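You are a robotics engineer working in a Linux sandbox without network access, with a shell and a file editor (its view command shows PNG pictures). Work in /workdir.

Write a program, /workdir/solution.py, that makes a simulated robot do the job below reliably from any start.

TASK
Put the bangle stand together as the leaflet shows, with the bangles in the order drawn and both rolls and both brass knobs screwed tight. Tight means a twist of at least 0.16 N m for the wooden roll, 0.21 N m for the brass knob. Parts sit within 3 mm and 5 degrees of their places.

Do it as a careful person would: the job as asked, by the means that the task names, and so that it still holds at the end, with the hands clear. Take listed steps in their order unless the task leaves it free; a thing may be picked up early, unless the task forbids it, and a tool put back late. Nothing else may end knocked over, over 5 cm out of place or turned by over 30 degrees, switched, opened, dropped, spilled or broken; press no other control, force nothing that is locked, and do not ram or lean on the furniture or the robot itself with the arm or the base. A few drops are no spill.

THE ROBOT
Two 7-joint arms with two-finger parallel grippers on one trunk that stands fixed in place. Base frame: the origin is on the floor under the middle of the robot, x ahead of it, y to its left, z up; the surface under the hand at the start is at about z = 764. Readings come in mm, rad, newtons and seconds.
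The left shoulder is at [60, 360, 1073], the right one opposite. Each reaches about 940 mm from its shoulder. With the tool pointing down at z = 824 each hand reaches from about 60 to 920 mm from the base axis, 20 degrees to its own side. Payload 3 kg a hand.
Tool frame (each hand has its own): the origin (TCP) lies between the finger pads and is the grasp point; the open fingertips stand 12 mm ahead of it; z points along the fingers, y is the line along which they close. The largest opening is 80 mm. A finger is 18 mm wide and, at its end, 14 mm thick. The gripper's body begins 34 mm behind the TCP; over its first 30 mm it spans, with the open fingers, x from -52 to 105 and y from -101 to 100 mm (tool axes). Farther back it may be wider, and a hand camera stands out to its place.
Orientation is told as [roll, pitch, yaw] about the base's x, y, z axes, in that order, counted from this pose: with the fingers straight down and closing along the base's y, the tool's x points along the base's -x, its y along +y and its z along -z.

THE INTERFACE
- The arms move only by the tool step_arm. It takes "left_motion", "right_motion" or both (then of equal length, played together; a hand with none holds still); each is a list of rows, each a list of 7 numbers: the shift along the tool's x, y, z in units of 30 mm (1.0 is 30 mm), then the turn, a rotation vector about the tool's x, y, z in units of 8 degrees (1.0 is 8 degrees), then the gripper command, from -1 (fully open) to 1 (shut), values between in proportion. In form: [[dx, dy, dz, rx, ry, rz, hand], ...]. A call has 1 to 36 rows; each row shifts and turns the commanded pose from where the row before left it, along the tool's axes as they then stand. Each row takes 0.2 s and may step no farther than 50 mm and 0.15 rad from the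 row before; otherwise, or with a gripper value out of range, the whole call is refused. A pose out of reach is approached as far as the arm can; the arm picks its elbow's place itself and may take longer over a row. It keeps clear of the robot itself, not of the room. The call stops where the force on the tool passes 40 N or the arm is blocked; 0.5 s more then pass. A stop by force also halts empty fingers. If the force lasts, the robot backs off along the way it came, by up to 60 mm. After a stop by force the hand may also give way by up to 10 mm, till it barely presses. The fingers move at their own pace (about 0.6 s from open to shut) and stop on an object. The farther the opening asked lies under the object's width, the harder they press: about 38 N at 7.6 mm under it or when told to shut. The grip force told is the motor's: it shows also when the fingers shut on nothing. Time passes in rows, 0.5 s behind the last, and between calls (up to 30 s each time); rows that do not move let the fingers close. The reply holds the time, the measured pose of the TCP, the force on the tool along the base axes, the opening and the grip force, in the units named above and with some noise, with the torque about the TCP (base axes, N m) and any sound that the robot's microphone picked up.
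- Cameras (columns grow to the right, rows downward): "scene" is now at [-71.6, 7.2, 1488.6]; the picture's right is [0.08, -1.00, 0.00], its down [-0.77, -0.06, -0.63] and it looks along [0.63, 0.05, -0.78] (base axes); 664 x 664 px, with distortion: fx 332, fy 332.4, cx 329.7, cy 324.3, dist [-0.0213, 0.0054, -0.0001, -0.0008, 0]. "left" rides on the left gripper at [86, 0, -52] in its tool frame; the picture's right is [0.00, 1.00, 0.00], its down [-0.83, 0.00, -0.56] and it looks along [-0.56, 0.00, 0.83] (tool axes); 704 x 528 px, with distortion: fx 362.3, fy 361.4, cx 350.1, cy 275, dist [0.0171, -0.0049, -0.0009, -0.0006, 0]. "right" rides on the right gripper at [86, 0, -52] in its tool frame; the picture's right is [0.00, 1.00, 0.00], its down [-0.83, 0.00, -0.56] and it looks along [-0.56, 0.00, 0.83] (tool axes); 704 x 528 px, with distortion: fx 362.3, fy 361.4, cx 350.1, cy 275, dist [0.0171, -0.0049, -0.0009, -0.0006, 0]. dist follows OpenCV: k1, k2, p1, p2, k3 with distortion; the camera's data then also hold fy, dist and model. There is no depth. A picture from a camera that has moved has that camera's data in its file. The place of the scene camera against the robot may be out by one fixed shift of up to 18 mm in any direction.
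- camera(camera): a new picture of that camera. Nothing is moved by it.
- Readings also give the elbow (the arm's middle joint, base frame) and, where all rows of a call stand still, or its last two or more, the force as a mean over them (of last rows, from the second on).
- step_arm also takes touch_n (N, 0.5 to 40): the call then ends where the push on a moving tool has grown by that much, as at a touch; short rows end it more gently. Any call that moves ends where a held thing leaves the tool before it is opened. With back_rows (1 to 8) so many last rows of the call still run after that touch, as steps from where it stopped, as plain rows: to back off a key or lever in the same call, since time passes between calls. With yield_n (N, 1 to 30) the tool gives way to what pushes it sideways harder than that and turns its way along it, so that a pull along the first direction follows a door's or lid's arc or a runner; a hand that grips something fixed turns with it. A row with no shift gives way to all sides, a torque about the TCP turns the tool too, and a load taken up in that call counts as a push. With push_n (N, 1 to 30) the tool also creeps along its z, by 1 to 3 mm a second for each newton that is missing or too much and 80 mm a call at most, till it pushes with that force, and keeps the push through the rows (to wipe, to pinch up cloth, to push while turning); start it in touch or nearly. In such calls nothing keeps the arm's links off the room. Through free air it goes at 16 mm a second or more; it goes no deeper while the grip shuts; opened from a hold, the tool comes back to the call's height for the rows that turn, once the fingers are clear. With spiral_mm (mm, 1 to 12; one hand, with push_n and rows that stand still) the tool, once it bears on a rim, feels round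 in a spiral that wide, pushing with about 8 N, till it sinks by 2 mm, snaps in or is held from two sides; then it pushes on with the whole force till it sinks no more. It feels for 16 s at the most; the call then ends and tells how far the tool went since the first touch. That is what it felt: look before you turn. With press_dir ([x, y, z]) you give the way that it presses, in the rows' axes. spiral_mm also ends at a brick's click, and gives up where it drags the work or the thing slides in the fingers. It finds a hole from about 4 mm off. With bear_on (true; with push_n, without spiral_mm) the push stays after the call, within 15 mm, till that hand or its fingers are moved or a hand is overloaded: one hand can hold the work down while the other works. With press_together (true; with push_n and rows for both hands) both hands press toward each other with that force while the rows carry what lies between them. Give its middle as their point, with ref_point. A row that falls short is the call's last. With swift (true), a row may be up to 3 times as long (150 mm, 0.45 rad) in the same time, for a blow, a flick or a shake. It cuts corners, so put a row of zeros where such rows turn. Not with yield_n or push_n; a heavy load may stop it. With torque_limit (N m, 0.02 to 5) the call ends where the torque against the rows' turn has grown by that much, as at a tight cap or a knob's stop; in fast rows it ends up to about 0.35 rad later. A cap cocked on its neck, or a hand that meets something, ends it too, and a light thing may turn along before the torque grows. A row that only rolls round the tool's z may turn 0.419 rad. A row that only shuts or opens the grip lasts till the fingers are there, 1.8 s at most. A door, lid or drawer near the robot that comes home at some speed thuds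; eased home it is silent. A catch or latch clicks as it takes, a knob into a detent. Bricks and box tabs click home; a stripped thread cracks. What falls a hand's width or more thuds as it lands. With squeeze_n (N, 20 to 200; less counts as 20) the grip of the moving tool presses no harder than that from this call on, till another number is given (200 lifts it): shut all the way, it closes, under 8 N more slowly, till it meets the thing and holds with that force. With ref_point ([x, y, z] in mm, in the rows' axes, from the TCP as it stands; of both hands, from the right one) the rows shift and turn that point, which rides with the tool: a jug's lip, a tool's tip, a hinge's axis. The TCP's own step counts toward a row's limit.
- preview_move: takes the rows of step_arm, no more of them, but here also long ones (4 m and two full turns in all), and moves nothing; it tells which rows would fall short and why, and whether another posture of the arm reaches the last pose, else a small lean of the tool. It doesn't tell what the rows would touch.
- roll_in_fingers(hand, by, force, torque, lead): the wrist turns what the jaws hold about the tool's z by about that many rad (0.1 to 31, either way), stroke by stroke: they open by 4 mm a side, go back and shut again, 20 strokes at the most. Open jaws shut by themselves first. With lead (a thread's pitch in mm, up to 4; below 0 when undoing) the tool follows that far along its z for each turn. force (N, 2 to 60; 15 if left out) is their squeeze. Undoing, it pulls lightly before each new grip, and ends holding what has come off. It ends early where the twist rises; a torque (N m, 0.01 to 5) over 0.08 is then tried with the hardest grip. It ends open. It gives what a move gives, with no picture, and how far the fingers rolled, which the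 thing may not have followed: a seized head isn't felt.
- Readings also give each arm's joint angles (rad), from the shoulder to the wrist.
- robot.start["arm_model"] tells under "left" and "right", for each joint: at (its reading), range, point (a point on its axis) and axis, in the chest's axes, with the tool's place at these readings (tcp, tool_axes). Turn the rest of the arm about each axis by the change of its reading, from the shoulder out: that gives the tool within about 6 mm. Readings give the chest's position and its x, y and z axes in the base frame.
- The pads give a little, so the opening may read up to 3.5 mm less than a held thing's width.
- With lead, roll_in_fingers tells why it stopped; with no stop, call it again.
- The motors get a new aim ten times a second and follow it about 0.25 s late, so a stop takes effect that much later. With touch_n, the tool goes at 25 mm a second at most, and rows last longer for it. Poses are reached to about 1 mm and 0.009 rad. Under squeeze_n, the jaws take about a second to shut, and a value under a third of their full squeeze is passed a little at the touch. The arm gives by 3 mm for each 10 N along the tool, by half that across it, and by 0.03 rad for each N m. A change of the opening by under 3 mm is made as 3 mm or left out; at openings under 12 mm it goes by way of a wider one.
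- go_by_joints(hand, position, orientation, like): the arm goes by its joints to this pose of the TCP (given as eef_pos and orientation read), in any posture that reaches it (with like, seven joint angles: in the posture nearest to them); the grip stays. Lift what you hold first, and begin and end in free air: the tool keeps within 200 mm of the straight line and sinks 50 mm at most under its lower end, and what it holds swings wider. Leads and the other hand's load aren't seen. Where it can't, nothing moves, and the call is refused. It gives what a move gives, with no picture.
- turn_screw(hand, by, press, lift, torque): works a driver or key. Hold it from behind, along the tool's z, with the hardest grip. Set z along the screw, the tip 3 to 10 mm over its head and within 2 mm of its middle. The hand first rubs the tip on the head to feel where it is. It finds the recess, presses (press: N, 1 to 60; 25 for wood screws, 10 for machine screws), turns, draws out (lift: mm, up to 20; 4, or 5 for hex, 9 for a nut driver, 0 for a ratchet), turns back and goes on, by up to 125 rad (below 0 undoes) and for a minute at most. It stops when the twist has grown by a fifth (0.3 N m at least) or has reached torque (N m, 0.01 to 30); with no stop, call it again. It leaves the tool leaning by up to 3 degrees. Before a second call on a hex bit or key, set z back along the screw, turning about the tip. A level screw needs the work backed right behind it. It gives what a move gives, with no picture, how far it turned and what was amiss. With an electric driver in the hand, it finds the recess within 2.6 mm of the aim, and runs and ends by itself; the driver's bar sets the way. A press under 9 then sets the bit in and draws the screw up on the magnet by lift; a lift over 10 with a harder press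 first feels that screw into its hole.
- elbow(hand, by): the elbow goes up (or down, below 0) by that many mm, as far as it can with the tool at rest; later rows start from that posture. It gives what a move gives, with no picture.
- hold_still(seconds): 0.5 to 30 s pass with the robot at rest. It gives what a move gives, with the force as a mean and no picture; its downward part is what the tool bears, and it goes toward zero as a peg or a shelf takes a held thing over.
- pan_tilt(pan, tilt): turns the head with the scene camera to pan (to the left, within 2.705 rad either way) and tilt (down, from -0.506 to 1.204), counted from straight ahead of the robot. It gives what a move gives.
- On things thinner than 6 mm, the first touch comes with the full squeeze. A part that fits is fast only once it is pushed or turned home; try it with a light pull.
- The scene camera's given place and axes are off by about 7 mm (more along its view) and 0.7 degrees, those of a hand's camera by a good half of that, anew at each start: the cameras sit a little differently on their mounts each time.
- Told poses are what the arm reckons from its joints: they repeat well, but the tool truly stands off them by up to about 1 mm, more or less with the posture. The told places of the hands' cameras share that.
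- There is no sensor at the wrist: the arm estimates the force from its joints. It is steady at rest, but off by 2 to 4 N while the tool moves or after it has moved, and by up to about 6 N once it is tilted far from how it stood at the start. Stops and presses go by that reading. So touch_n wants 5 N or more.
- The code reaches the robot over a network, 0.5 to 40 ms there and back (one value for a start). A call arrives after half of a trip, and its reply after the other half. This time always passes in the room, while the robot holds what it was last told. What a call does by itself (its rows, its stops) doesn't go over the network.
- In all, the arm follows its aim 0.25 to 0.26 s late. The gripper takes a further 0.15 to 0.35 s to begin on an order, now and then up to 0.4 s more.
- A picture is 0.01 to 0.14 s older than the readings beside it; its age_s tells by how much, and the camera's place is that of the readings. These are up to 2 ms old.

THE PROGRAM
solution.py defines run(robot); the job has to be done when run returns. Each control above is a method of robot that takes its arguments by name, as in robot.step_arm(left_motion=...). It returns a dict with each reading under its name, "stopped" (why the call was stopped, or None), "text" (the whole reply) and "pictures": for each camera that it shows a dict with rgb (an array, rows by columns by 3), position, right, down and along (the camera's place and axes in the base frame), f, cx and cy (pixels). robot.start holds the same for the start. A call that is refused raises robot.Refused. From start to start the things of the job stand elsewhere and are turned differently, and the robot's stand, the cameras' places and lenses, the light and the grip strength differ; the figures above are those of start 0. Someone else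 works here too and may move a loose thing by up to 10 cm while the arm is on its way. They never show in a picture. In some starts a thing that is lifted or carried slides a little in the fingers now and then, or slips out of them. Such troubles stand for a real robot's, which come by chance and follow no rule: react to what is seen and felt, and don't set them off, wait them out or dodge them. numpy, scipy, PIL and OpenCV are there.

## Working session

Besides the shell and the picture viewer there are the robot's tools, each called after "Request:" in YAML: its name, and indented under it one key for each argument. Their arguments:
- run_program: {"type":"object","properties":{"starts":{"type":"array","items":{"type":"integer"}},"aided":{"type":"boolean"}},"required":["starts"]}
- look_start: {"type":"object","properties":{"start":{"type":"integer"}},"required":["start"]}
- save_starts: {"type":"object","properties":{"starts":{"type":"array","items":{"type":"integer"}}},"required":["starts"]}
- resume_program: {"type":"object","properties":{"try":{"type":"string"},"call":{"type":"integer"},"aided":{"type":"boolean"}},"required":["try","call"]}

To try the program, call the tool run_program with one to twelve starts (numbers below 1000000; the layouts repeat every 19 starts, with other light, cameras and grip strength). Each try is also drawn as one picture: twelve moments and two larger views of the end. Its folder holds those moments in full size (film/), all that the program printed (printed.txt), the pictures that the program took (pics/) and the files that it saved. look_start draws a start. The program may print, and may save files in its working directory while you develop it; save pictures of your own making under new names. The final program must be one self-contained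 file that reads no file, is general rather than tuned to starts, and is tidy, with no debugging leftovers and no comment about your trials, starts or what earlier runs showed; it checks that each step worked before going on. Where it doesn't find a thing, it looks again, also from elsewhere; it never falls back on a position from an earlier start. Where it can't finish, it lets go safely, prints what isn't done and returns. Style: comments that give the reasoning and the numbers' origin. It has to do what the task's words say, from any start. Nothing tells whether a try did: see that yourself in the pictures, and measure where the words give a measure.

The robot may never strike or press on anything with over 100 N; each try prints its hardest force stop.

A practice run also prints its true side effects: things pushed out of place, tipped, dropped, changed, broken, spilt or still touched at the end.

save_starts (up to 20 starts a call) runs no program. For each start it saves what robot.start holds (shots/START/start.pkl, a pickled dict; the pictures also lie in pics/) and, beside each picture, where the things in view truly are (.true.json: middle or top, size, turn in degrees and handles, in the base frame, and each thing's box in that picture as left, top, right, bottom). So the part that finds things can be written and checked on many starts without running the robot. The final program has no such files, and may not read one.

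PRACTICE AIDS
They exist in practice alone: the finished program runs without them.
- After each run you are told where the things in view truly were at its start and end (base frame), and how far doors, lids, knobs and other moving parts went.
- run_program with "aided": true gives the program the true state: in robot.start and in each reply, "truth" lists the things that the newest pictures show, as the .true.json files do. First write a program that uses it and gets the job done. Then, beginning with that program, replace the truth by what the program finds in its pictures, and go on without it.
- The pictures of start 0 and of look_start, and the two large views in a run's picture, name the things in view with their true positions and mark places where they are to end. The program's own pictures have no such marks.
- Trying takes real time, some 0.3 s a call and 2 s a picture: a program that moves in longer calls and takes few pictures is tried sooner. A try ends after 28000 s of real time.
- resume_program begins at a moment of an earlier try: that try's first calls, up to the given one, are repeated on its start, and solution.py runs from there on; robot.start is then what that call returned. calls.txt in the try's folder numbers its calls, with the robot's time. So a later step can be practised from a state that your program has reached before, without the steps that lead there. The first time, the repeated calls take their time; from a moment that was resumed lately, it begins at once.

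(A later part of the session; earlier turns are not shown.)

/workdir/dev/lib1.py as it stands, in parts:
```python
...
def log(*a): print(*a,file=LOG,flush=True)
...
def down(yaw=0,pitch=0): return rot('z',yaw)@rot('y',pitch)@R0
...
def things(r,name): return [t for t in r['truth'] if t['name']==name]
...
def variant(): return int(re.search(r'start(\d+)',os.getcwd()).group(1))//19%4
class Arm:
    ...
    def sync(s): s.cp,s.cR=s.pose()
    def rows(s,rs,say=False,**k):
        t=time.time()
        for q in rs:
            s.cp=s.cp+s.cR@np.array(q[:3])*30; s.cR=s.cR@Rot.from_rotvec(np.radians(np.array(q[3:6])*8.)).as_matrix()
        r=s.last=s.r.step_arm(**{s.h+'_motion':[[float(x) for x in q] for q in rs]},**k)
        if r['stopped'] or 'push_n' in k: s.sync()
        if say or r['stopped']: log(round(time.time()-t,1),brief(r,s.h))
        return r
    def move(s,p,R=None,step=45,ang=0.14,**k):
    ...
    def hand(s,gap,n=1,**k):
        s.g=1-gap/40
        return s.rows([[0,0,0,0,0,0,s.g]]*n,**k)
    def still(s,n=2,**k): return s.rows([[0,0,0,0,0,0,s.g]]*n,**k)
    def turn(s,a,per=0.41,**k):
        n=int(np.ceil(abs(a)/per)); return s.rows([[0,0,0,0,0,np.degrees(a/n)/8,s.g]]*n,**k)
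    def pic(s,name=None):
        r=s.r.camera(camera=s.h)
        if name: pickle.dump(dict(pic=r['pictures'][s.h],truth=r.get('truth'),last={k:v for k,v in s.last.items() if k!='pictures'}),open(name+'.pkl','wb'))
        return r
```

```bash
cd /workdir; python -c "
import pickle
s=pickle.load(open('shots/0/start.pkl','rb'))
print(s.keys())
import json
print(json.dumps(s['arm_model'],indent=0)[:100])
for h in ('left','right'):
    m=s['arm_model'][h]
    print(h)
    for k,v in m.items():
        if isinstance(v,list) and isinstance(v[0],dict):
            for j in v: print('  ',j)
        else: print(k,v)
print(s['text'])
"; cat shots/0/pics/*scene.true.json | head -80
```

```text
dict_keys(['stopped', 'text', 'time_s', 'left_eef_pos', 'left_orientation', 'left_wrist_force', 'left_torque', 'left_finger_gap', 'left_gripper_force', 'left_joint angles', 'left_elbow', 'right_eef_pos', 'right_orientation', 'right_wrist_force', 'right_torque', 'right_finger_gap', 'right_gripper_force', 'right_joint angles', 'right_elbow', 'chest position', 'chest axes', 'head pan, tilt', 'pictures', 'arm_model'])
{
"left": {
"at": [
0.11275,
0.0939,
0.08587,
2.01359,
-0.00995,
1.03568,
0.20263
],
"range": [
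[
-2
left
at [0.11275, 0.0939, 0.08587, 2.01359, -0.00995, 1.03568, 0.20263]
range [[-2.86234, 2.86234], [-1.72788, 1.72788], [-2.86234, 2.86234], [0.10472, 3.03687], [-2.86234, 2.86234], [-0.57596, 3.12414], [-3.64774, 2.07694]]
point [[60.0, 360.0, 0.0], [60.0, 360.0, 0.0], [89.5, 356.7, 314.6], [170.0, 340.4, 306.9], [534.7, 266.1, 181.6], [534.7, 266.1, 181.6], [620.8, 248.4, 74.5]]
axis [[0.0, 0.0, -1.0], [0.1126, 0.9936, 0.0], [-0.0932, 0.0106, -0.9956], [0.1971, 0.9804, -0.0081], [-0.8419, 0.1735, 0.5109], [0.2021, 0.9794, 0.0005], [0.001, -0.0007, 1.0]]
slides [False, False, False, False, False, False, False]
tcp [620.7, 248.4, -25.5]
tool_axes [[-1.0, 0.0009, 0.001], [0.0009, 1.0, 0.0007], [-0.001, 0.0007, -1.0]]
right
at [0.13352, 0.085, 0.08133, 2.03907, -0.00803, 1.0191, 0.21974]
range [[-2.86234, 2.86234], [-1.72788, 1.72788], [-2.86234, 2.86234], [0.10472, 3.03687], [-2.86234, 2.86234], [-0.57596, 3.12414], [-3.64774, 2.07694]]
point [[60.0, -360.0, 0.0], [60.0, -360.0, 0.0], [86.6, -356.4, 314.9], [166.9, -338.9, 307.9], [528.3, -259.2, 176.4], [528.3, -259.2, 176.4], [614.1, -240.1, 69.3]]
axis [[0.0, 0.0, 1.0], [-0.1331, 0.9911, 0.0], [0.0841, 0.0113, 0.9964], [-0.2129, 0.9771, 0.0069], [0.8307, 0.1847, -0.5251], [-0.217, 0.9762, 0.0001], [-0.0012, -0.0001, -1.0]]
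slides [False, False, False, False, False, False, False]
tcp [614.0, -240.1, -30.7]
tool_axes [[-1.0, 0.001, 0.0012], [0.001, 1.0, -0.0001], [-0.0012, -0.0001, -1.0]]
time_s: 0.0
left_eef_pos: [620.7, 248.3, 1047.4]
left_orientation: [0.0, 0.001, -0.001]
left_wrist_force: [0.0, 0.0, 0.0]
left_torque: [0.0, 0.0, 0.0]
left_finger_gap: 80.0
left_gripper_force: 0.0
left_joint angles: [0.113, 0.094, 0.086, 2.014, -0.01, 1.035, 0.202]
left_elbow: [170.1, 340.1, 1379.8]
right_eef_pos: [613.8, -240.3, 1042.3]
right_orientation: [0.0, 0.002, -0.002]
right_wrist_force: [0.0, 0.0, 0.0]
right_torque: [0.0, 0.0, 0.0]
right_finger_gap: 80.0
right_gripper_force: 0.0
right_joint angles: [0.133, 0.086, 0.082, 2.039, -0.009, 1.019, 0.22]
right_elbow: [167.2, -339.0, 1381.1]
chest position: [-0.0, 0.1, 1073.0]
chest axes: [[1.0, -0.0002, 0.0], [0.0002, 1.0, 0.0], [0.0, 0.0, 1.0]]
head pan, tilt: [0.079, 0.888]
{"time_s": 0.0, "things": [{"name": "bangle stand base", "centre": [595.0, 70.0, 789.0], "size": [220.0, 104.0, 32.0], "yaw": -90.0, "tilt": 0, "foot_top_z": [773.0, 805.0], "box": [289, 278, 367, 311]}, {"name": "top bar", "centre": [715.0, 70.0, 779.0], "size": [164.0, 32.0, 12.0], "yaw": -90.0, "tilt": 0, "foot_top_z": [773.0, 785.0], "box": [305, 261, 359, 274]}, {"name": "red bangle", "centre": [610.0, -110.0, 780.0], "size": [60.0, 60.0, 14.0], "yaw": -90.0, "tilt": 0, "foot_top_z": [773.0, 787.0], "box": [381, 286, 403, 304]}, {"name": "yellow bangle", "centre": [520.0, 345.0, 780.0], "size": [60.0, 60.0, 14.0], "yaw": -90.0, "tilt": 0, "foot_top_z": [773.0, 787.0], "box": [216, 299, 240, 318]}, {"name": "green bangle", "centre": [559.0, -221.0, 780.0], "size": [60.0, 60.0, 14.0], "yaw": -29.0, "tilt": 0, "foot_top_z": [773.0, 787.0], "box": [421, 302, 444, 320]}, {"name": "blue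 bangle", "centre": [610.0, 250.0, 780.0], "size": [60.0, 60.0, 14.0], "yaw": -90.0, "tilt": 0, "foot_top_z": [773.0, 787.0], "box": [257, 279, 279, 296]}, {"name": "white bangle", "centre": [444.0, -228.0, 777.0], "size": [60.0, 60.0, 14.0], "yaw": 134.0, "tilt": 12, "foot_top_z": [761.0, 793.0], "box": [428, 334, 452, 357]}, {"name": "purple bangle", "centre": [615.0, 345.0, 780.0], "size": [60.0, 60.0, 14.0], "yaw": -90.0, "tilt": 0, "foot_top_z": [773.0, 787.0], "box": [227, 276, 247, 293]}, {"name": "wooden roll", "centre": [726.0, 260.0, 794.0], "size": [42.0, 42.0, 89.0], "yaw": 176.0, "tilt": 90, "foot_top_z": [773.0, 815.0], "box": [263, 244, 284, 268]}, {"name": "wooden roll", "centre": [750.0, -106.0, 794.0], "size": [42.0, 42.0, 89.0], "yaw": -174.0, "tilt": 90, "foot_top_z": [773.0, 815.0], "box": [379, 245, 398, 270]}, {"name": "brass knob", "centre": [705.0, 320.0, 783.0], "size": [28.0, 28.0, 21.0], "yaw": -90.0, "tilt": 0, "foot_top_z": [773.0, 794.0], "box": [247, 260, 258, 270]}, {"name": "brass knob", "centre": [705.0, -180.0, 783.0], "size": [28.0, 28.0, 21.0], "yaw": -90.0, "tilt": 0, "foot_top_z": [773.0, 794.0], "box": [408, 269, 419, 279]}, {"name": "bangle stand kit board", "centre": [630.0, 70.0, 768.0], "size": [760.0, 340.0, 9.0], "yaw": -90.0, "tilt": 0, "foot_top_z": [764.0, 773.0], "box": [186, 246, 470, 345]}, {"name": "rubber mallet", "centre": [710.0, -400.0, 793.0], "size": [319.0, 101.0, 58.0], "yaw": 6.0, "tilt": 0, "foot_top_z": [764.0, 822.0], "handles": [[610.0, -411.0, 779.0]], "box": [456, 238, 509, 320]}, {"name": "right tool box catch", "centre": [688.0, -577.0, 896.0], "handles": [[688.0, -570.0, 913.0]], "moves": "turns", "axis": [-1.0, 0.0, 0.0], "pivot": [688.0, -583.0, 866.0], "now": 0.0, "shut_open": [0.0, 100.0], "box":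 [560, 247, 578, 269]}, {"name": "bangle stand leaflet", "centre": [946.0, 186.0, 897.0], "size": [420.0, 193.0, 265.0], "yaw": -96.0, "tilt": 0, "foot_top_z": [764.0, 1029.0], "box": [240, 141, 372, 250]}]}
```

```bash
cd /workdir
cat > dev/ex7.py <<'E'
def run(robot):
    L=Arm(robot,'left'); Rr=Arm(robot,'right'); var=variant(); log('VAR',var)
    base=np.array(things(robot.start,'bangle stand base')[0]['centre'])
    def tr(tag=''):
        r=L.last
        ro=[t for t in things(r,'wooden roll') if t['tilt']<20]; b=things(r,'bangle stand base'); k=[t for t in things(r,'brass knob') if t['centre'][2]>800]
        log(tag,'t',r['time_s'],'p',r['left_eef_pos'],'yaw',r['left_orientation'][2],'F',r['left_wrist_force'],'T',r['left_torque'],'g',r['left_finger_gap'],r['left_gripper_force'],'| roll',[(t['centre'],t['yaw'],t['tilt']) for t in ro],'base',[(t['centre'][:2],t['yaw']) for t in b],[(t['centre'],t['yaw'],t['tilt']) for t in k],str(r['stopped'])[:150],[l for l in r['text'].split('\n') if not any(l.startswith(k) for k in ('left_','right_','chest','head','time_s','left joints','right joints','stopped'))])
    roll=np.array([t for t in things(robot.start,'wooden roll') if t['tilt']==0][0]['centre'])
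    Rr.move([450,-400,1000],down())
    L.move([*roll[:2],920],down()); L.hand(70); L.move([*roll[:2],836],step=20); L.hand(0,squeeze_n=30); L.move([*roll[:2],900])
    st=base[:2]+[0,60]
    L.move([*st,900]); L.move([*st,872]); L.pic(); L.move([*st,850],step=2,touch_n=5); tr('touch'); L.still(4,push_n=10,spiral_mm=5); tr('spiral')
    if var in(0,2):
        hp=base[:2]+[-25,-98]; RH=down(90,-30)
        Rr.g=1; Rr.move([*hp,900]+np.array([0,-40,0]),RH); Rr.move([*hp,815]); Rr.move([*hp,795],step=3,touch_n=5); Rr.still(3,push_n=15,bear_on=True,say=True)
        robot.camera(camera='scene')
    L.hand(54); L.sync(); tr('open'); L.turn(-np.radians(70)); L.pic()
    for i in range(6):
        L.hand(0,squeeze_n=20)
        if var in (0,2): L.turn(5.3)
        else: L.turn(5.3,push_n=10)
        tr('stroke'); L.hand(54); L.sync(); p=L.cp.copy(); p[2]=860-i; L.move(p); L.turn(-5.3); L.pic(); tr('back')
    if var==0:
        for i in range(3):
            r=L.last=robot.roll_in_fingers(hand='left',by=6,force=15,torque=0.3,lead=1.25); tr('rif')
            if r['stopped']: break
        for tq in (0.3,0.5,0.8,1.2,2):
            r=L.last=robot.roll_in_fingers(hand='left',by=1.5,force=15,torque=tq,lead=1.25); tr('rif %s'%tq)
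    else:
        k={} if var==2 else dict(push_n=[0,12,0,20][var])
        for j,sq in enumerate((20,20,200)):
            L.hand(0,squeeze_n=sq); L.still(3,**k); tr('shut')
            for i in range(13):
                L.rows([[0,0,0,0,0,np.degrees(.2)/8,1]]*2+[[0,0,0,0,0,0,1]]*2,**k); tr()
            L.hand(54); tr('open'); L.sync(); p=L.cp.copy(); p[2]=855; L.move(p); L.turn(-5.2); L.pic(); tr('back')
    L.pic(); robot.camera(camera='scene')
E
cat dev/lib1.py dev/ex7.py > solution.py
```

```text
(no output)
```

Request:
run_program:
  starts: [18,37,56,75]
  aided: true

```text
start 18: the program ran to its end; ended at 112 s after 63 calls; force stops 1, the hardest at 40 N; side effects: none; picture: runs/008_start18/film.png
truly, at the start (base frame, mm): bangle stand base middle [545.0, 20.0, 789.0], turned -90.0 degrees; top bar middle [696.0, -12.0, 779.0], turned 60.0 degrees; red bangle middle [560.0, -160.0, 780.0], turned -90.0 degrees; yellow bangle middle [470.0, 295.0, 780.0], turned -90.0 degrees; green bangle middle [500.0, -295.0, 780.0], turned 144.0 degrees; blue bangle middle [560.0, 200.0, 780.0], turned -90.0 degrees; white bangle middle [404.0, -294.0, 779.0], turned -24.0 degrees; purple bangle middle [565.0, 295.0, 780.0], turned -90.0 degrees; wooden roll middle [655.0, 185.0, 817.0], turned -90.0 degrees; wooden roll middle [718.0, -194.0, 794.0], turned -46.0 degrees; brass knob middle [655.0, 270.0, 783.0], turned -90.0 degrees; brass knob middle [655.0, -230.0, 783.0], turned -90.0 degrees; bangle stand kit board middle [580.0, 20.0, 768.0], turned -90.0 degrees; bangle stand leaflet middle [897.0, 130.0, 897.0], turned -84.0 degrees; rubber mallet middle [660.0, -450.0, 793.0], turned 6.0 degrees
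truly, at the end (base frame, mm): bangle stand base middle [583.0, 46.0, 789.0], turned -112.0 degrees; top bar middle [696.0, -12.0, 779.0], turned 60.0 degrees; red bangle middle [560.0, -160.0, 780.0], turned -90.0 degrees; yellow bangle middle [470.0, 295.0, 780.0], turned -90.0 degrees; green bangle middle [500.0, -295.0, 780.0], turned 144.0 degrees; blue bangle middle [560.0, 200.0, 780.0], turned -90.0 degrees; white bangle middle [404.0, -294.0, 779.0], turned -24.0 degrees; purple bangle middle [565.0, 295.0, 780.0], turned -90.0 degrees; wooden roll middle [605.0, 100.0, 838.0], turned -112.0 degrees; brass knob middle [655.0, 270.0, 783.0], turned -90.0 degrees; bangle stand kit board middle [580.0, 20.0, 768.0], turned -90.0 degrees; bangle stand leaflet middle [897.0, 130.0, 897.0], turned -84.0 degrees; tape measure middle [920.0, -175.0, 797.0], turned -60.0 degrees; rubber mallet middle [660.0, -450.0, 793.0], turned 6.0 degrees
truly, parts that move: right tool box catch turns from 0 (shut) to 100 (open) degrees: 0 at the start, 0 to 0 on the way, 0 at the end

start 37: the program ran to its end; ended at 170 s after 109 calls; force stops 0; side effects: none; picture: runs/008_start37/film.png
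truly, at the start (base frame, mm): bangle stand base middle [545.0, 20.0, 789.0], turned -90.0 degrees; top bar middle [696.0, -12.0, 779.0], turned 60.0 degrees; red bangle middle [560.0, -160.0, 780.0], turned -90.0 degrees; yellow bangle middle [470.0, 295.0, 780.0], turned -90.0 degrees; green bangle middle [500.0, -295.0, 780.0], turned 144.0 degrees; blue bangle middle [560.0, 200.0, 780.0], turned -90.0 degrees; white bangle middle [404.0, -294.0, 779.0], turned -24.0 degrees; purple bangle middle [565.0, 295.0, 780.0], turned -90.0 degrees; wooden roll middle [655.0, 185.0, 817.0], turned -90.0 degrees; wooden roll middle [718.0, -194.0, 794.0], turned -46.0 degrees; brass knob middle [655.0, 270.0, 783.0], turned -90.0 degrees; brass knob middle [655.0, -230.0, 783.0], turned -90.0 degrees; rubber mallet middle [660.0, -450.0, 793.0], turned 6.0 degrees; bangle stand kit board middle [580.0, 20.0, 768.0], turned -90.0 degrees; right tool box catch middle [638.0, -627.0, 896.0], turned to 0.0 degrees (shut 0.0, open 100.0); bangle stand leaflet middle [897.0, 130.0, 897.0], turned -84.0 degrees
truly, at the end (base frame, mm): bangle stand base middle [511.0, 120.0, 789.0], turned 124.0 degrees; top bar middle [706.0, -20.0, 779.0], turned 50.0 degrees; red bangle middle [560.0, -160.0, 780.0], turned -90.0 degrees; yellow bangle middle [470.0, 295.0, 780.0], turned -90.0 degrees; green bangle middle [500.0, -295.0, 780.0], turned 144.0 degrees; blue bangle middle [697.0, 203.0, 780.0], turned -6.0 degrees; white bangle middle [404.0, -294.0, 779.0], turned -24.0 degrees; purple bangle middle [565.0, 295.0, 780.0], turned -90.0 degrees; wooden roll middle [544.0, 72.0, 838.0], turned 124.0 degrees; wooden roll middle [710.0, -201.0, 794.0], turned -135.0 degrees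; brass knob middle [655.0, 270.0, 783.0], turned -90.0 degrees; brass knob middle [655.0, -230.0, 783.0], turned -90.0 degrees; bangle stand kit board middle [580.0, 20.0, 768.0], turned -90.0 degrees; right tool box catch middle [638.0, -627.0, 896.0], turned to 0.0 degrees (shut 0.0, open 100.0); yellow t-shirt middle [376.0, -628.0, 775.0], its own corners (two of the hem, then the upper outer ends) [[486.0, -600.0, 777.0], [485.0, -675.0, 772.0], [406.0, -694.0, 773.0], [406.0, -564.0, 775.0]], the middle of its top edge [488.0, -623.0, 773.0], 29% lying open; bangle stand leaflet middle [897.0, 130.0, 897.0], turned -84.0 degrees
truly, parts that move: right tool box catch turns from 0 (shut) to 100 (open) degrees: 0 at the start, 0 to 0 on the way, 0 at the end

start 56: the program ran to its end; ended at 176 s after 114 calls; force stops 1, the hardest at 40 N; side effects: none; picture: runs/008_start56/film.png
truly, at the start (base frame, mm): bangle stand base middle [545.0, 20.0, 789.0], turned -90.0 degrees; top bar middle [696.0, -12.0, 779.0], turned 60.0 degrees; red bangle middle [560.0, -160.0, 780.0], turned -90.0 degrees; yellow bangle middle [470.0, 295.0, 780.0], turned -90.0 degrees; green bangle middle [500.0, -295.0, 780.0], turned 144.0 degrees; blue bangle middle [560.0, 200.0, 780.0], turned -90.0 degrees; white bangle middle [404.0, -294.0, 779.0], turned -24.0 degrees; purple bangle middle [565.0, 295.0, 780.0], turned -90.0 degrees; wooden roll middle [655.0, 185.0, 817.0], turned -90.0 degrees; wooden roll middle [718.0, -194.0, 794.0], turned -46.0 degrees; brass knob middle [655.0, 270.0, 783.0], turned -90.0 degrees; brass knob middle [655.0, -230.0, 783.0], turned -90.0 degrees; rubber mallet middle [660.0, -450.0, 793.0],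 turned 6.0 degrees; right tool box catch middle [638.0, -627.0, 896.0], turned to 0.0 degrees (shut 0.0, open 100.0); bangle stand kit board middle [580.0, 20.0, 768.0], turned -90.0 degrees; bangle stand leaflet middle [897.0, 130.0, 897.0], turned -84.0 degrees
truly, at the end (base frame, mm): bangle stand base middle [586.0, 38.0, 789.0], turned -113.0 degrees; top bar middle [696.0, -12.0, 779.0], turned 60.0 degrees; red bangle middle [560.0, -160.0, 780.0], turned -90.0 degrees; yellow bangle middle [470.0, 295.0, 780.0], turned -90.0 degrees; green bangle middle [500.0, -295.0, 780.0], turned 144.0 degrees; blue bangle middle [560.0, 200.0, 780.0], turned -90.0 degrees; white bangle middle [404.0, -294.0, 778.0], turned -23.0 degrees; purple bangle middle [565.0, 295.0, 780.0], turned -90.0 degrees; wooden roll middle [608.0, 92.0, 838.0], turned -113.0 degrees; brass knob middle [655.0, 270.0, 783.0], turned -90.0 degrees; bangle stand kit board middle [580.0, 20.0, 768.0], turned -90.0 degrees; bangle stand leaflet middle [897.0, 130.0, 897.0], turned -84.0 degrees; tape measure middle [920.0, -175.0, 797.0], turned -60.0 degrees; rubber mallet middle [660.0, -450.0, 793.0], turned 6.0 degrees
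truly, parts that move: right tool box catch turns from 0 (shut) to 100 (open) degrees: 0 at the start, 0 to 0 on the way, 0 at the end

start 75: the program ran to its end; ended at 176 s after 109 calls; force stops 0; side effects: bs roll0 is still touched; picture: runs/008_start75/film.png
truly, at the start (base frame, mm): bangle stand base middle [545.0, 20.0, 789.0], turned -90.0 degrees; top bar middle [696.0, -12.0, 779.0], turned 60.0 degrees; red bangle middle [560.0, -160.0, 780.0], turned -90.0 degrees; yellow bangle middle [470.0, 295.0, 780.0], turned -90.0 degrees; green bangle middle [500.0, -295.0, 780.0], turned 144.0 degrees; blue bangle middle [560.0, 200.0, 780.0], turned -90.0 degrees; white bangle middle [404.0, -294.0, 779.0], turned -24.0 degrees; purple bangle middle [565.0, 295.0, 780.0], turned -90.0 degrees; wooden roll middle [655.0, 185.0, 817.0], turned -90.0 degrees; wooden roll middle [718.0, -193.0, 794.0], turned -46.0 degrees; brass knob middle [655.0, 270.0, 783.0], turned -90.0 degrees; brass knob middle [655.0, -230.0, 783.0], turned -90.0 degrees; bangle stand kit board middle [580.0, 20.0, 768.0], turned -90.0 degrees; rubber mallet middle [660.0, -450.0, 793.0], turned 6.0 degrees; right tool box catch middle [638.0, -627.0, 896.0], turned to 0.0 degrees (shut 0.0, open 100.0); bangle stand leaflet middle [897.0, 130.0, 897.0], turned -84.0 degrees
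truly, at the end (base frame, mm): bangle stand base middle [567.0, 19.0, 789.0], turned -64.0 degrees; top bar middle [706.0, -19.0, 779.0], turned 53.0 degrees; red bangle middle [560.0, -160.0, 780.0], turned -90.0 degrees; yellow bangle middle [470.0, 295.0, 780.0], turned -90.0 degrees; green bangle middle [500.0, -295.0, 780.0], turned 144.0 degrees; blue bangle middle [693.0, 203.0, 780.0], turned -7.0 degrees; white bangle middle [404.0, -294.0, 779.0], turned -24.0 degrees; purple bangle middle [565.0, 295.0, 780.0], turned -90.0 degrees; wooden roll middle [541.0, 71.0, 838.0], turned -78.0 degrees; wooden roll middle [710.0, -201.0, 794.0], turned -135.0 degrees; brass knob middle [655.0, 270.0, 783.0], turned -90.0 degrees; brass knob middle [655.0, -230.0, 783.0], turned -90.0 degrees; bangle stand kit board middle [580.0, 20.0, 768.0], turned -90.0 degrees; right tool box catch middle [638.0, -627.0, 896.0], turned to 0.0 degrees (shut 0.0, open 100.0); yellow t-shirt middle [377.0, -627.0, 775.0], its own corners (two of the hem, then the upper outer ends) [[486.0, -600.0, 777.0], [485.0, -675.0, 772.0], [406.0, -694.0, 773.0], [406.0, -564.0, 775.0]], the middle of its top edge [488.0, -623.0, 773.0], 29% lying open; bangle stand leaflet middle [897.0, 130.0, 897.0], turned -84.0 degrees
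truly, parts that move: right tool box catch turns from 0 (shut) to 100 (open) degrees: 0 at the start, 0 to 0 on the way, 0 at the end
```

```bash
cd /workdir; cut -c1-330 runs/008_start18/log.txt; echo; cut -c1-260 runs/008_start37/log.txt | head -40
```

```text
VAR 0
5.1 t=12.0 p=[544.6, 79.6, 866.6] o=[-0.002, 0.002, -0.002] F=[1.0, 1.2, 1.1] T=[-0.18, 0.14, 0.08] gap=41.1 gf=28.8 stop=stopped in row 5 (left hand): the force on the tool changed by as much as was asked; the commanded pose now lies on the row's line, as far along as the tool got [] [0.375, 0.351, 0.147, 2.187, -0.084, 0.609, 
touch t 12.0 p [544.6, 79.6, 866.6] yaw -0.002 F [1.0, 1.2, 1.1] T [-0.18, 0.14, 0.08] g 41.1 28.8 | roll [([545.0, 80.0, 849.0], -90.0, 0)] base [([545.0, 20.0], -90.0)] [] stopped in row 5 (left hand): the force on the tool changed by as much as was asked; the commanded pose now lies on the row's line, as far along as th []
spiral t 29.5 p [542.6, 75.1, 860.5] yaw 0.0 F [5.7, 0.9, 8.5] T [0.03, 0.23, 0.13] g 41.1 29.1 | roll [([543.0, 75.0, 843.0], -90.0, 0)] base [([541.0, 17.0], -92.0)] [] None ['the left tool went since the first touch: [-2.2, -5.1, -0.2]']
7.7 t=35.0 p=[518.7, -78.1, 808.1] o=[-0.003, -0.525, 1.576] F=[-0.8, 3.4, 1.7] T=[-0.48, -0.18, 0.2] gap=0.0 gf=22.5 stop=stopped in row 5 (right hand): the force on the tool changed by as much as was asked; the commanded pose now lies on the row's line, as far along as the tool got [] [0.552, 0.435, -0.03, 2.264, 1.264, 0.487,
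7.4 t=36.2 p=[519.6, -76.9, 808.1] o=[-0.004, -0.524, 1.574] F=[-6.2, -4.7, 17.0] T=[-0.45, -0.06, 0.04] gap=0.0 gf=23.0 stop=None [] [0.553, 0.438, -0.03, 2.258, 1.258, 0.483, -2.199]
open t 37.4 p [541.6, 75.3, 860.9] yaw 0.0 F [1.7, 1.5, 0.6] T [0.0, 0.16, 0.03] g 54.1 0.0 | roll [([542.0, 76.0, 843.0], -90.0, 0)] base [([541.0, 18.0], -92.0)] [] None []
stroke t 43.4 p [541.8, 75.2, 860.2] yaw 2.199 F [1.1, 2.0, 0.4] T [0.0, 0.1, -0.08] g 41.2 19.0 | roll [([542.0, 76.0, 842.0], -34.0, 0)] base [([540.0, 18.0], -91.0)] [] None []
back t 48.4 p [541.7, 75.8, 859.7] yaw 1.232 F [0.9, 1.9, 0.3] T [-0.2, 0.1, -0.09] g 54.3 0.0 | roll [([542.0, 76.0, 842.0], -33.0, 0)] base [([540.0, 18.0], -91.0)] [] None []
stroke t 53.0 p [542.0, 75.6, 858.6] yaw 2.198 F [1.1, 5.5, -0.1] T [-0.12, 0.06, -0.15] g 40.9 19.6 | roll [([542.0, 76.0, 841.0], 24.0, 0)] base [([541.0, 19.0], -91.0)] [] None []
back t 57.8 p [541.9, 75.6, 859.3] yaw 1.227 F [0.6, 2.4, 0.1] T [-0.02, 0.16, -0.09] g 53.9 0.1 | roll [([542.0, 77.0, 841.0], 24.0, 0)] base [([541.0, 19.0], -91.0)] [] None []
stroke t 62.7 p [541.8, 76.2, 858.1] yaw 2.201 F [1.8, 4.8, 1.4] T [-0.09, 0.18, 0.01] g 41.2 19.8 | roll [([541.0, 77.0, 840.0], 80.0, 0)] base [([540.0, 19.0], -91.0)] [] None []
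back t 67.7 p [541.9, 75.4, 858.4] yaw 1.232 F [1.7, 2.7, 0.3] T [-0.34, 0.1, -0.07] g 54.3 0.1 | roll [([541.0, 77.0, 840.0], 80.0, 0)] base [([540.0, 19.0], -91.0)] [] None []
stroke t 72.3 p [541.9, 75.6, 857.5] yaw 2.201 F [2.6, 2.0, -0.7] T [-0.04, 0.38, -0.06] g 40.8 19.1 | roll [([541.0, 77.0, 839.0], 137.0, 0)] base [([540.0, 19.0], -91.0)] [] None []
back t 77.1 p [541.7, 74.9, 856.2] yaw 1.232 F [0.0, 3.7, -1.8] T [-0.21, 0.07, -0.05] g 53.9 0.0 | roll [([541.0, 77.0, 838.0], 137.0, 0)] base [([540.0, 19.0], -91.0)] [] None []
27.0 t=82.4 p=[544.6, 78.4, 856.6] o=[-0.002, 0.005, 2.206] F=[-1.0, 3.7, 0.4] T=[-0.04, -0.03, -0.02] gap=23.6 gf=0.1 stop=stopped in row 13 (right hand): the force on the tool passed its limit at 40 N (the readings are from after the stop); the commanded pose is now the measured one ['stops so far: 1, the hardest at 40 N'] [-0
stroke t 82.4 p [544.6, 78.4, 856.6] yaw 2.206 F [-1.0, 3.7, 0.4] T [-0.04, -0.03, -0.02] g 23.6 0.1 | roll [([560.0, 58.0, 838.0], -98.0, 0)] base [([551.0, 1.0], -99.0)] [] stopped in row 13 (right hand): the force on the tool passed its limit at 40 N (the readings are from after the stop); the commanded pose is now the m ['st
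back t 87.4 p [544.6, 78.7, 855.9] yaw 1.229 F [2.1, 1.6, 0.4] T [-0.03, 0.2, 0.1] g 53.9 0.1 | roll [([605.0, 100.0, 838.0], -112.0, 0)] base [([583.0, 46.0], -112.0)] [] None ['stops so far: 1, the hardest at 40 N']
stroke t 93.2 p [543.9, 78.8, 856.3] yaw 2.199 F [-0.3, 1.0, 0.9] T [-0.01, -0.03, 0.01] g 0.0 3.0 | roll [([605.0, 100.0, 838.0], -112.0, 0)] base [([583.0, 46.0], -112.0)] [] None ['stops so far: 1, the hardest at 40 N']
back t 98.5 p [544.4, 78.7, 854.6] yaw 1.229 F [-1.2, 1.4, 1.2] T [-0.06, -0.18, 0.0] g 53.9 0.2 | roll [([605.0, 100.0, 838.0], -112.0, 0)] base [([583.0, 46.0], -112.0)] [] None ['stops so far: 1, the hardest at 40 N']
rif t 102.1 p [544.2, 78.6, 854.7] yaw 1.225 F [-0.9, 0.9, 1.3] T [0.05, -0.2, -0.03] g 0.0 0.0 | roll [([605.0, 100.0, 838.0], -112.0, 0)] base [([583.0, 46.0], -112.0)] [] the jaws are shut, and hold nothing ['stops so far: 1, the hardest at 40 N', 'fingers rolled: 0.0', 'strokes: 0']
rif 0.3 t 104.1 p [544.2, 78.6, 854.7] yaw 1.225 F [-0.9, 0.8, 1.2] T [0.04, -0.19, -0.01] g 0.0 0.0 | roll [([605.0, 100.0, 838.0], -112.0, 0)] base [([583.0, 46.0], -112.0)] [] the jaws are shut, and hold nothing ['stops so far: 1, the hardest at 40 N', 'fingers rolled: 0.0', 'strokes: 0']
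rif 0.5 t 106.2 p [544.2, 78.6, 854.7] yaw 1.225 F [-0.9, 0.8, 1.3] T [0.04, -0.19, -0.02] g 0.0 0.1 | roll [([605.0, 100.0, 838.0], -112.0, 0)] base [([583.0, 46.0], -112.0)] [] the jaws are shut, and hold nothing ['stops so far: 1, the hardest at 40 N', 'fingers rolled: 0.0', 'strokes: 0']
rif 0.8 t 108.2 p [544.2, 78.6, 854.7] yaw 1.225 F [-1.0, 0.8, 1.3] T [0.05, -0.2, -0.01] g 0.0 0.0 | roll [([605.0, 100.0, 838.0], -112.0, 0)] base [([583.0, 46.0], -112.0)] [] the jaws are shut, and hold nothing ['stops so far: 1, the hardest at 40 N', 'fingers rolled: 0.0', 'strokes: 0']
rif 1.2 t 110.2 p [544.2, 78.6, 854.7] yaw 1.225 F [-1.0, 0.7, 1.2] T [0.05, -0.19, -0.02] g 0.0 0.1 | roll [([605.0, 100.0, 838.0], -112.0, 0)] base [([583.0, 46.0], -112.0)] [] the jaws are shut, and hold nothing ['stops so far: 1, the hardest at 40 N', 'fingers rolled: 0.0', 'strokes: 0']
rif 2 t 112.3 p [544.2, 78.6, 854.7] yaw 1.225 F [-1.0, 0.8, 1.4] T [0.04, -0.19, -0.01] g 0.0 0.1 | roll [([605.0, 100.0, 838.0], -112.0, 0)] base [([583.0, 46.0], -112.0)] [] the jaws are shut, and hold nothing ['stops so far: 1, the hardest at 40 N', 'fingers rolled: 0.0', 'strokes: 0']

VAR 1
6.6 t=11.5 p=[545.3, 80.0, 866.6] o=[0.0, 0.0, 0.0] F=[-1.8, -0.8, -0.8] T=[0.05, 0.02, 0.11] gap=41.2 gf=30.3 stop=stopped in row 5 (left hand): the force on the tool changed by as much as was asked; the commanded pose now lies on the row's line, as far along
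touch t 11.5 p [545.3, 80.0, 866.6] yaw 0.0 F [-1.8, -0.8, -0.8] T [0.05, 0.02, 0.11] g 41.2 30.3 | roll [([545.0, 80.0, 848.0], -90.0, 0)] base [([545.0, 20.0], -90.0)] [] stopped in row 5 (left hand): the force on the tool changed by as much as was asked; th
spiral t 29.0 p [543.1, 74.9, 861.0] yaw 0.002 F [2.1, -0.7, 6.5] T [0.3, 0.1, 0.04] g 41.2 30.1 | roll [([543.0, 75.0, 843.0], -90.0, 0)] base [([542.0, 17.0], -92.0)] [] None ['the left tool went since the first touch: [-2.2, -5.2, -0.3]']
open t 30.5 p [543.0, 74.9, 860.9] yaw 0.002 F [-1.0, -0.6, -1.4] T [0.3, 0.17, 0.03] g 54.0 0.0 | roll [([543.0, 75.0, 843.0], -90.0, 0)] base [([542.0, 17.0], -91.0)] [] None []
stroke t 37.3 p [540.3, 75.8, 855.4] yaw 2.202 F [-3.8, 0.7, 9.4] T [0.24, 0.03, 0.08] g 41.4 18.4 | roll [([541.0, 76.0, 842.0], -33.0, 0)] base [([540.0, 18.0], -90.0)] [] None []
back t 42.4 p [541.3, 76.3, 856.7] yaw 1.229 F [-0.4, -0.4, -0.8] T [0.2, -0.14, -0.06] g 54.5 0.1 | roll [([541.0, 76.0, 842.0], -33.0, 0)] base [([540.0, 18.0], -90.0)] [] None []
stroke t 47.8 p [541.0, 75.0, 854.9] yaw 2.203 F [-4.7, 3.2, 9.9] T [0.16, -0.22, 0.01] g 41.0 18.5 | roll [([541.0, 75.0, 841.0], 25.0, 0)] base [([540.0, 17.0], -91.0)] [] None []
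back t 53.1 p [540.7, 75.8, 854.9] yaw 1.231 F [-0.5, -0.6, -0.2] T [0.07, 0.03, -0.03] g 53.9 0.0 | roll [([541.0, 75.0, 841.0], 25.0, 0)] base [([540.0, 17.0], -91.0)] [] None []
stroke t 58.5 p [540.5, 75.6, 852.9] yaw 2.208 F [-2.9, 2.1, 8.0] T [0.1, 0.25, 0.31] g 41.4 17.3 | roll [([541.0, 75.0, 840.0], 82.0, 0)] base [([540.0, 17.0], -90.0)] [] None []
back t 63.9 p [540.6, 76.1, 853.8] yaw 1.229 F [-0.1, -0.3, -1.9] T [0.07, -0.11, 0.08] g 53.5 0.1 | roll [([541.0, 75.0, 840.0], 82.0, 0)] base [([540.0, 17.0], -90.0)] [] None []
stroke t 69.4 p [540.7, 75.1, 852.4] yaw 2.204 F [-3.6, 2.0, 6.9] T [0.21, 0.12, 0.14] g 40.9 17.7 | roll [([541.0, 75.0, 838.0], 138.0, 0)] base [([540.0, 17.0], -90.0)] [] None []
back t 74.7 p [540.5, 75.5, 852.8] yaw 1.225 F [-0.4, -0.3, -2.2] T [0.22, -0.02, -0.04] g 53.9 0.1 | roll [([541.0, 75.0, 838.0], 138.0, 0)] base [([540.0, 17.0], -90.0)] [] None []
stroke t 80.2 p [541.6, 75.4, 850.0] yaw 2.213 F [-1.4, 2.1, 10.9] T [0.01, 0.08, 0.17] g 41.2 17.0 | roll [([542.0, 75.0, 838.0], -154.0, 0)] base [([490.0, 50.0], -154.0)] [] None []
back t 85.5 p [540.3, 75.5, 850.9] yaw 1.231 F [-1.1, -0.7, -2.8] T [0.28, -0.23, 0.02] g 54.2 0.1 | roll [([542.0, 75.0, 838.0], -154.0, 0)] base [([490.0, 50.0], -154.0)] [] None []
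stroke t 91.2 p [541.7, 74.4, 849.9] yaw 2.215 F [-2.3, -0.1, 10.9] T [0.08, 0.09, 0.31] g 41.3 16.4 | roll [([543.0, 73.0, 838.0], -85.0, 0)] base [([547.0, 15.0], -85.0)] [] None []
back t 96.3 p [540.4, 75.8, 849.4] yaw 1.229 F [-0.5, 0.3, -1.4] T [0.03, 0.08, 0.08] g 54.3 0.0 | roll [([543.0, 73.0, 838.0], -85.0, 0)] base [([547.0, 15.0], -85.0)] [] None []
shut t 98.9 p [540.8, 75.4, 849.4] yaw 1.217 F [-4.7, 2.8, 11.9] T [0.02, 0.27, 0.08] g 41.9 18.4 | roll [([540.0, 73.0, 838.0], -84.0, 0)] base [([546.0, 15.0], -84.0)] [] None []
 t 100.2 p [541.4, 74.7, 848.2] yaw 0.832 F [-4.6, -0.2, 11.8] T [0.23, -0.12, 0.37] g 41.3 16.1 | roll [([539.0, 72.0, 838.0], -97.0, 0)] base [([532.0, 15.0], -97.0)] [] None []
 t 101.5 p [541.4, 74.5, 848.1] yaw 0.436 F [-0.6, -0.1, 11.0] T [0.39, 0.28, 0.45] g 41.4 16.6 | roll [([538.0, 73.0, 838.0], -118.0, 0)] base [([511.0, 22.0], -118.0)] [] None []
 t 102.8 p [542.3, 74.3, 848.4] yaw 0.033 F [-1.5, 0.4, 12.8] T [-0.07, 0.24, 0.31] g 41.4 16.6 | roll [([539.0, 74.0, 838.0], -141.0, 0)] base [([494.0, 37.0], -141.0)] [] None []
 t 104.1 p [542.3, 74.5, 848.4] yaw -0.365 F [-0.8, 0.9, 12.5] T [-0.07, 0.04, 0.48] g 41.6 16.9 | roll [([539.0, 76.0, 838.0], -162.0, 0)] base [([484.0, 58.0], -162.0)] [] None []
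 t 105.4 p [541.9, 74.4, 848.4] yaw -0.763 F [0.6, -0.9, 13.0] T [0.22, 0.2, 0.4] g 42.0 18.1 | roll [([539.0, 77.0, 838.0], -179.0, 0)] base [([481.0, 76.0], -179.0)] [] None []
 t 106.7 p [542.8, 74.6, 848.4] yaw -1.166 F [1.1, -0.7, 12.4] T [-0.05, 0.24, 0.5] g 42.0 18.8 | roll [([541.0, 78.0, 838.0], 158.0, 0)] base [([488.0, 100.0], 157.0)] [] None []
 t 108.0 p [542.7, 74.0, 848.4] yaw -1.567 F [0.4, -2.1, 12.1] T [0.12, 0.15, 0.39] g 42.0 18.1 | roll [([543.0, 78.0, 838.0], 135.0, 0)] base [([502.0, 119.0], 135.0)] [] None []
 t 109.3 p [542.4, 73.6, 848.2] yaw -1.967 F [0.7, -2.8, 11.6] T [0.03, 0.37, 0.29] g 42.0 18.0 | roll [([544.0, 77.0, 838.0], 112.0, 0)] base [([522.0, 131.0], 112.0)] [] None []
 t 110.6 p [542.3, 74.1, 848.1] yaw -2.365 F [-0.1, 1.2, 12.9] T [-0.18, 0.22, 0.43] g 42.0 18.0 | roll [([545.0, 77.0, 838.0], 89.0, 0)] base [([546.0, 135.0], 89.0)] [] None []
 t 111.9 p [541.9, 74.0, 848.2] yaw -2.77 F [0.7, -2.5, 10.1] T [0.3, 0.21, 0.32] g 42.0 18.3 | roll [([545.0, 75.0, 838.0], 66.0, 0)] base [([569.0, 128.0], 66.0)] [] None []
 t 113.2 p [541.7, 73.5, 848.1] yaw 3.117 F [-1.9, -2.2, 13.1] T [0.5, 0.35, 0.33] g 42.0 17.8 | roll [([545.0, 73.0, 838.0], 43.0, 0)] base [([588.0, 113.0], 43.0)] [] None []
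 t 114.5 p [541.9, 73.8, 848.1] yaw 2.717 F [-1.8, -1.5, 13.1] T [0.21, 0.27, 0.48] g 42.0 18.1 | roll [([545.0, 72.0, 838.0], 20.0, 0)] base [([600.0, 92.0], 20.0)] [] None []
 t 115.8 p [541.8, 73.5, 848.1] yaw 2.316 F [-1.6, -2.2, 12.9] T [0.25, 0.16, 0.36] g 42.0 18.0 | roll [([544.0, 71.0, 838.0], -3.0, 0)] base [([602.0, 68.0], -3.0)] [] None []
open t 117.2 p [541.8, 73.5, 848.2] yaw 2.316 F [-0.5, -1.0, -0.3] T [0.24, -0.03, -0.05] g 54.0 0.1 | roll [([544.0, 71.0, 838.0], -3.0, 0)] base [([602.0, 68.0], -3.0)] [] None []
back t 121.0 p [540.9, 75.8, 848.1] yaw 1.227 F [0.5, -0.7, -0.8] T [0.09, 0.03, -0.14] g 54.0 0.1 | roll [([544.0, 71.0, 838.0], -3.0, 0)] base [([602.0, 68.0], -3.0)] [] None []
shut t 123.8 p [541.0, 76.0, 848.0] yaw 1.218 F [-5.6, 1.5, 12.5] T [0.13, -0.01, -0.08] g 41.6 18.3 | roll [([540.0, 73.0, 838.0], -4.0, 0)] base [([598.0, 69.0], -4.0)] [] None []
 t 125.1 p [542.1, 73.9, 848.2] yaw 0.831 F [-2.0, -2.1, 12.0] T [-0.15, 0.14, 0.49] g 41.9 18.6 | roll [([540.0, 72.0, 838.0], -25.0, 0)] base [([593.0, 47.0], -25.0)] [] None []
 t 126.4 p [541.9, 74.0, 848.2] yaw 0.435 F [-1.8, -2.0, 12.0] T [0.23, 0.28, 0.44] g 41.9 18.9 | roll [([539.0, 73.0, 838.0], -47.0, 0)] base [([578.0, 30.0], -47.0)] [] None []
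 t 127.7 p [541.9, 73.9, 848.2] yaw 0.035 F [-2.1, -0.9, 12.3] T [0.36, 0.15, 0.21] g 41.9 18.0 | roll [([539.0, 74.0, 838.0], -70.0, 0)] base [([559.0, 19.0], -70.0)] [] None []
 t 129.0 p [542.2, 74.4, 848.2] yaw -0.367 F [-2.9, -1.4, 12.9] T [0.15, 0.13, 0.44] g 41.9 18.7 | roll [([539.0, 75.0, 838.0], -93.0, 0)] base [([536.0, 17.0], -93.0)] [] None []
 t 130.3 p [541.5, 74.5, 848.2] yaw -0.765 F [-1.9, -1.6, 10.8] T [0.4, 0.05, 0.45] g 41.9 17.8 | roll [([539.0, 77.0, 838.0], -116.0, 0)] base [([514.0, 24.0], -116.0)] [] None []
 t 131.6 p [542.0, 74.9, 848.2] yaw -1.166 F [0.5, -0.1, 11.9] T [0.19, 0.22, 0.75] g 41.9 18.6 | roll [([541.0, 78.0, 838.0], -139.0, 0)] base [([497.0, 39.0], -139.0)] [] None []
```

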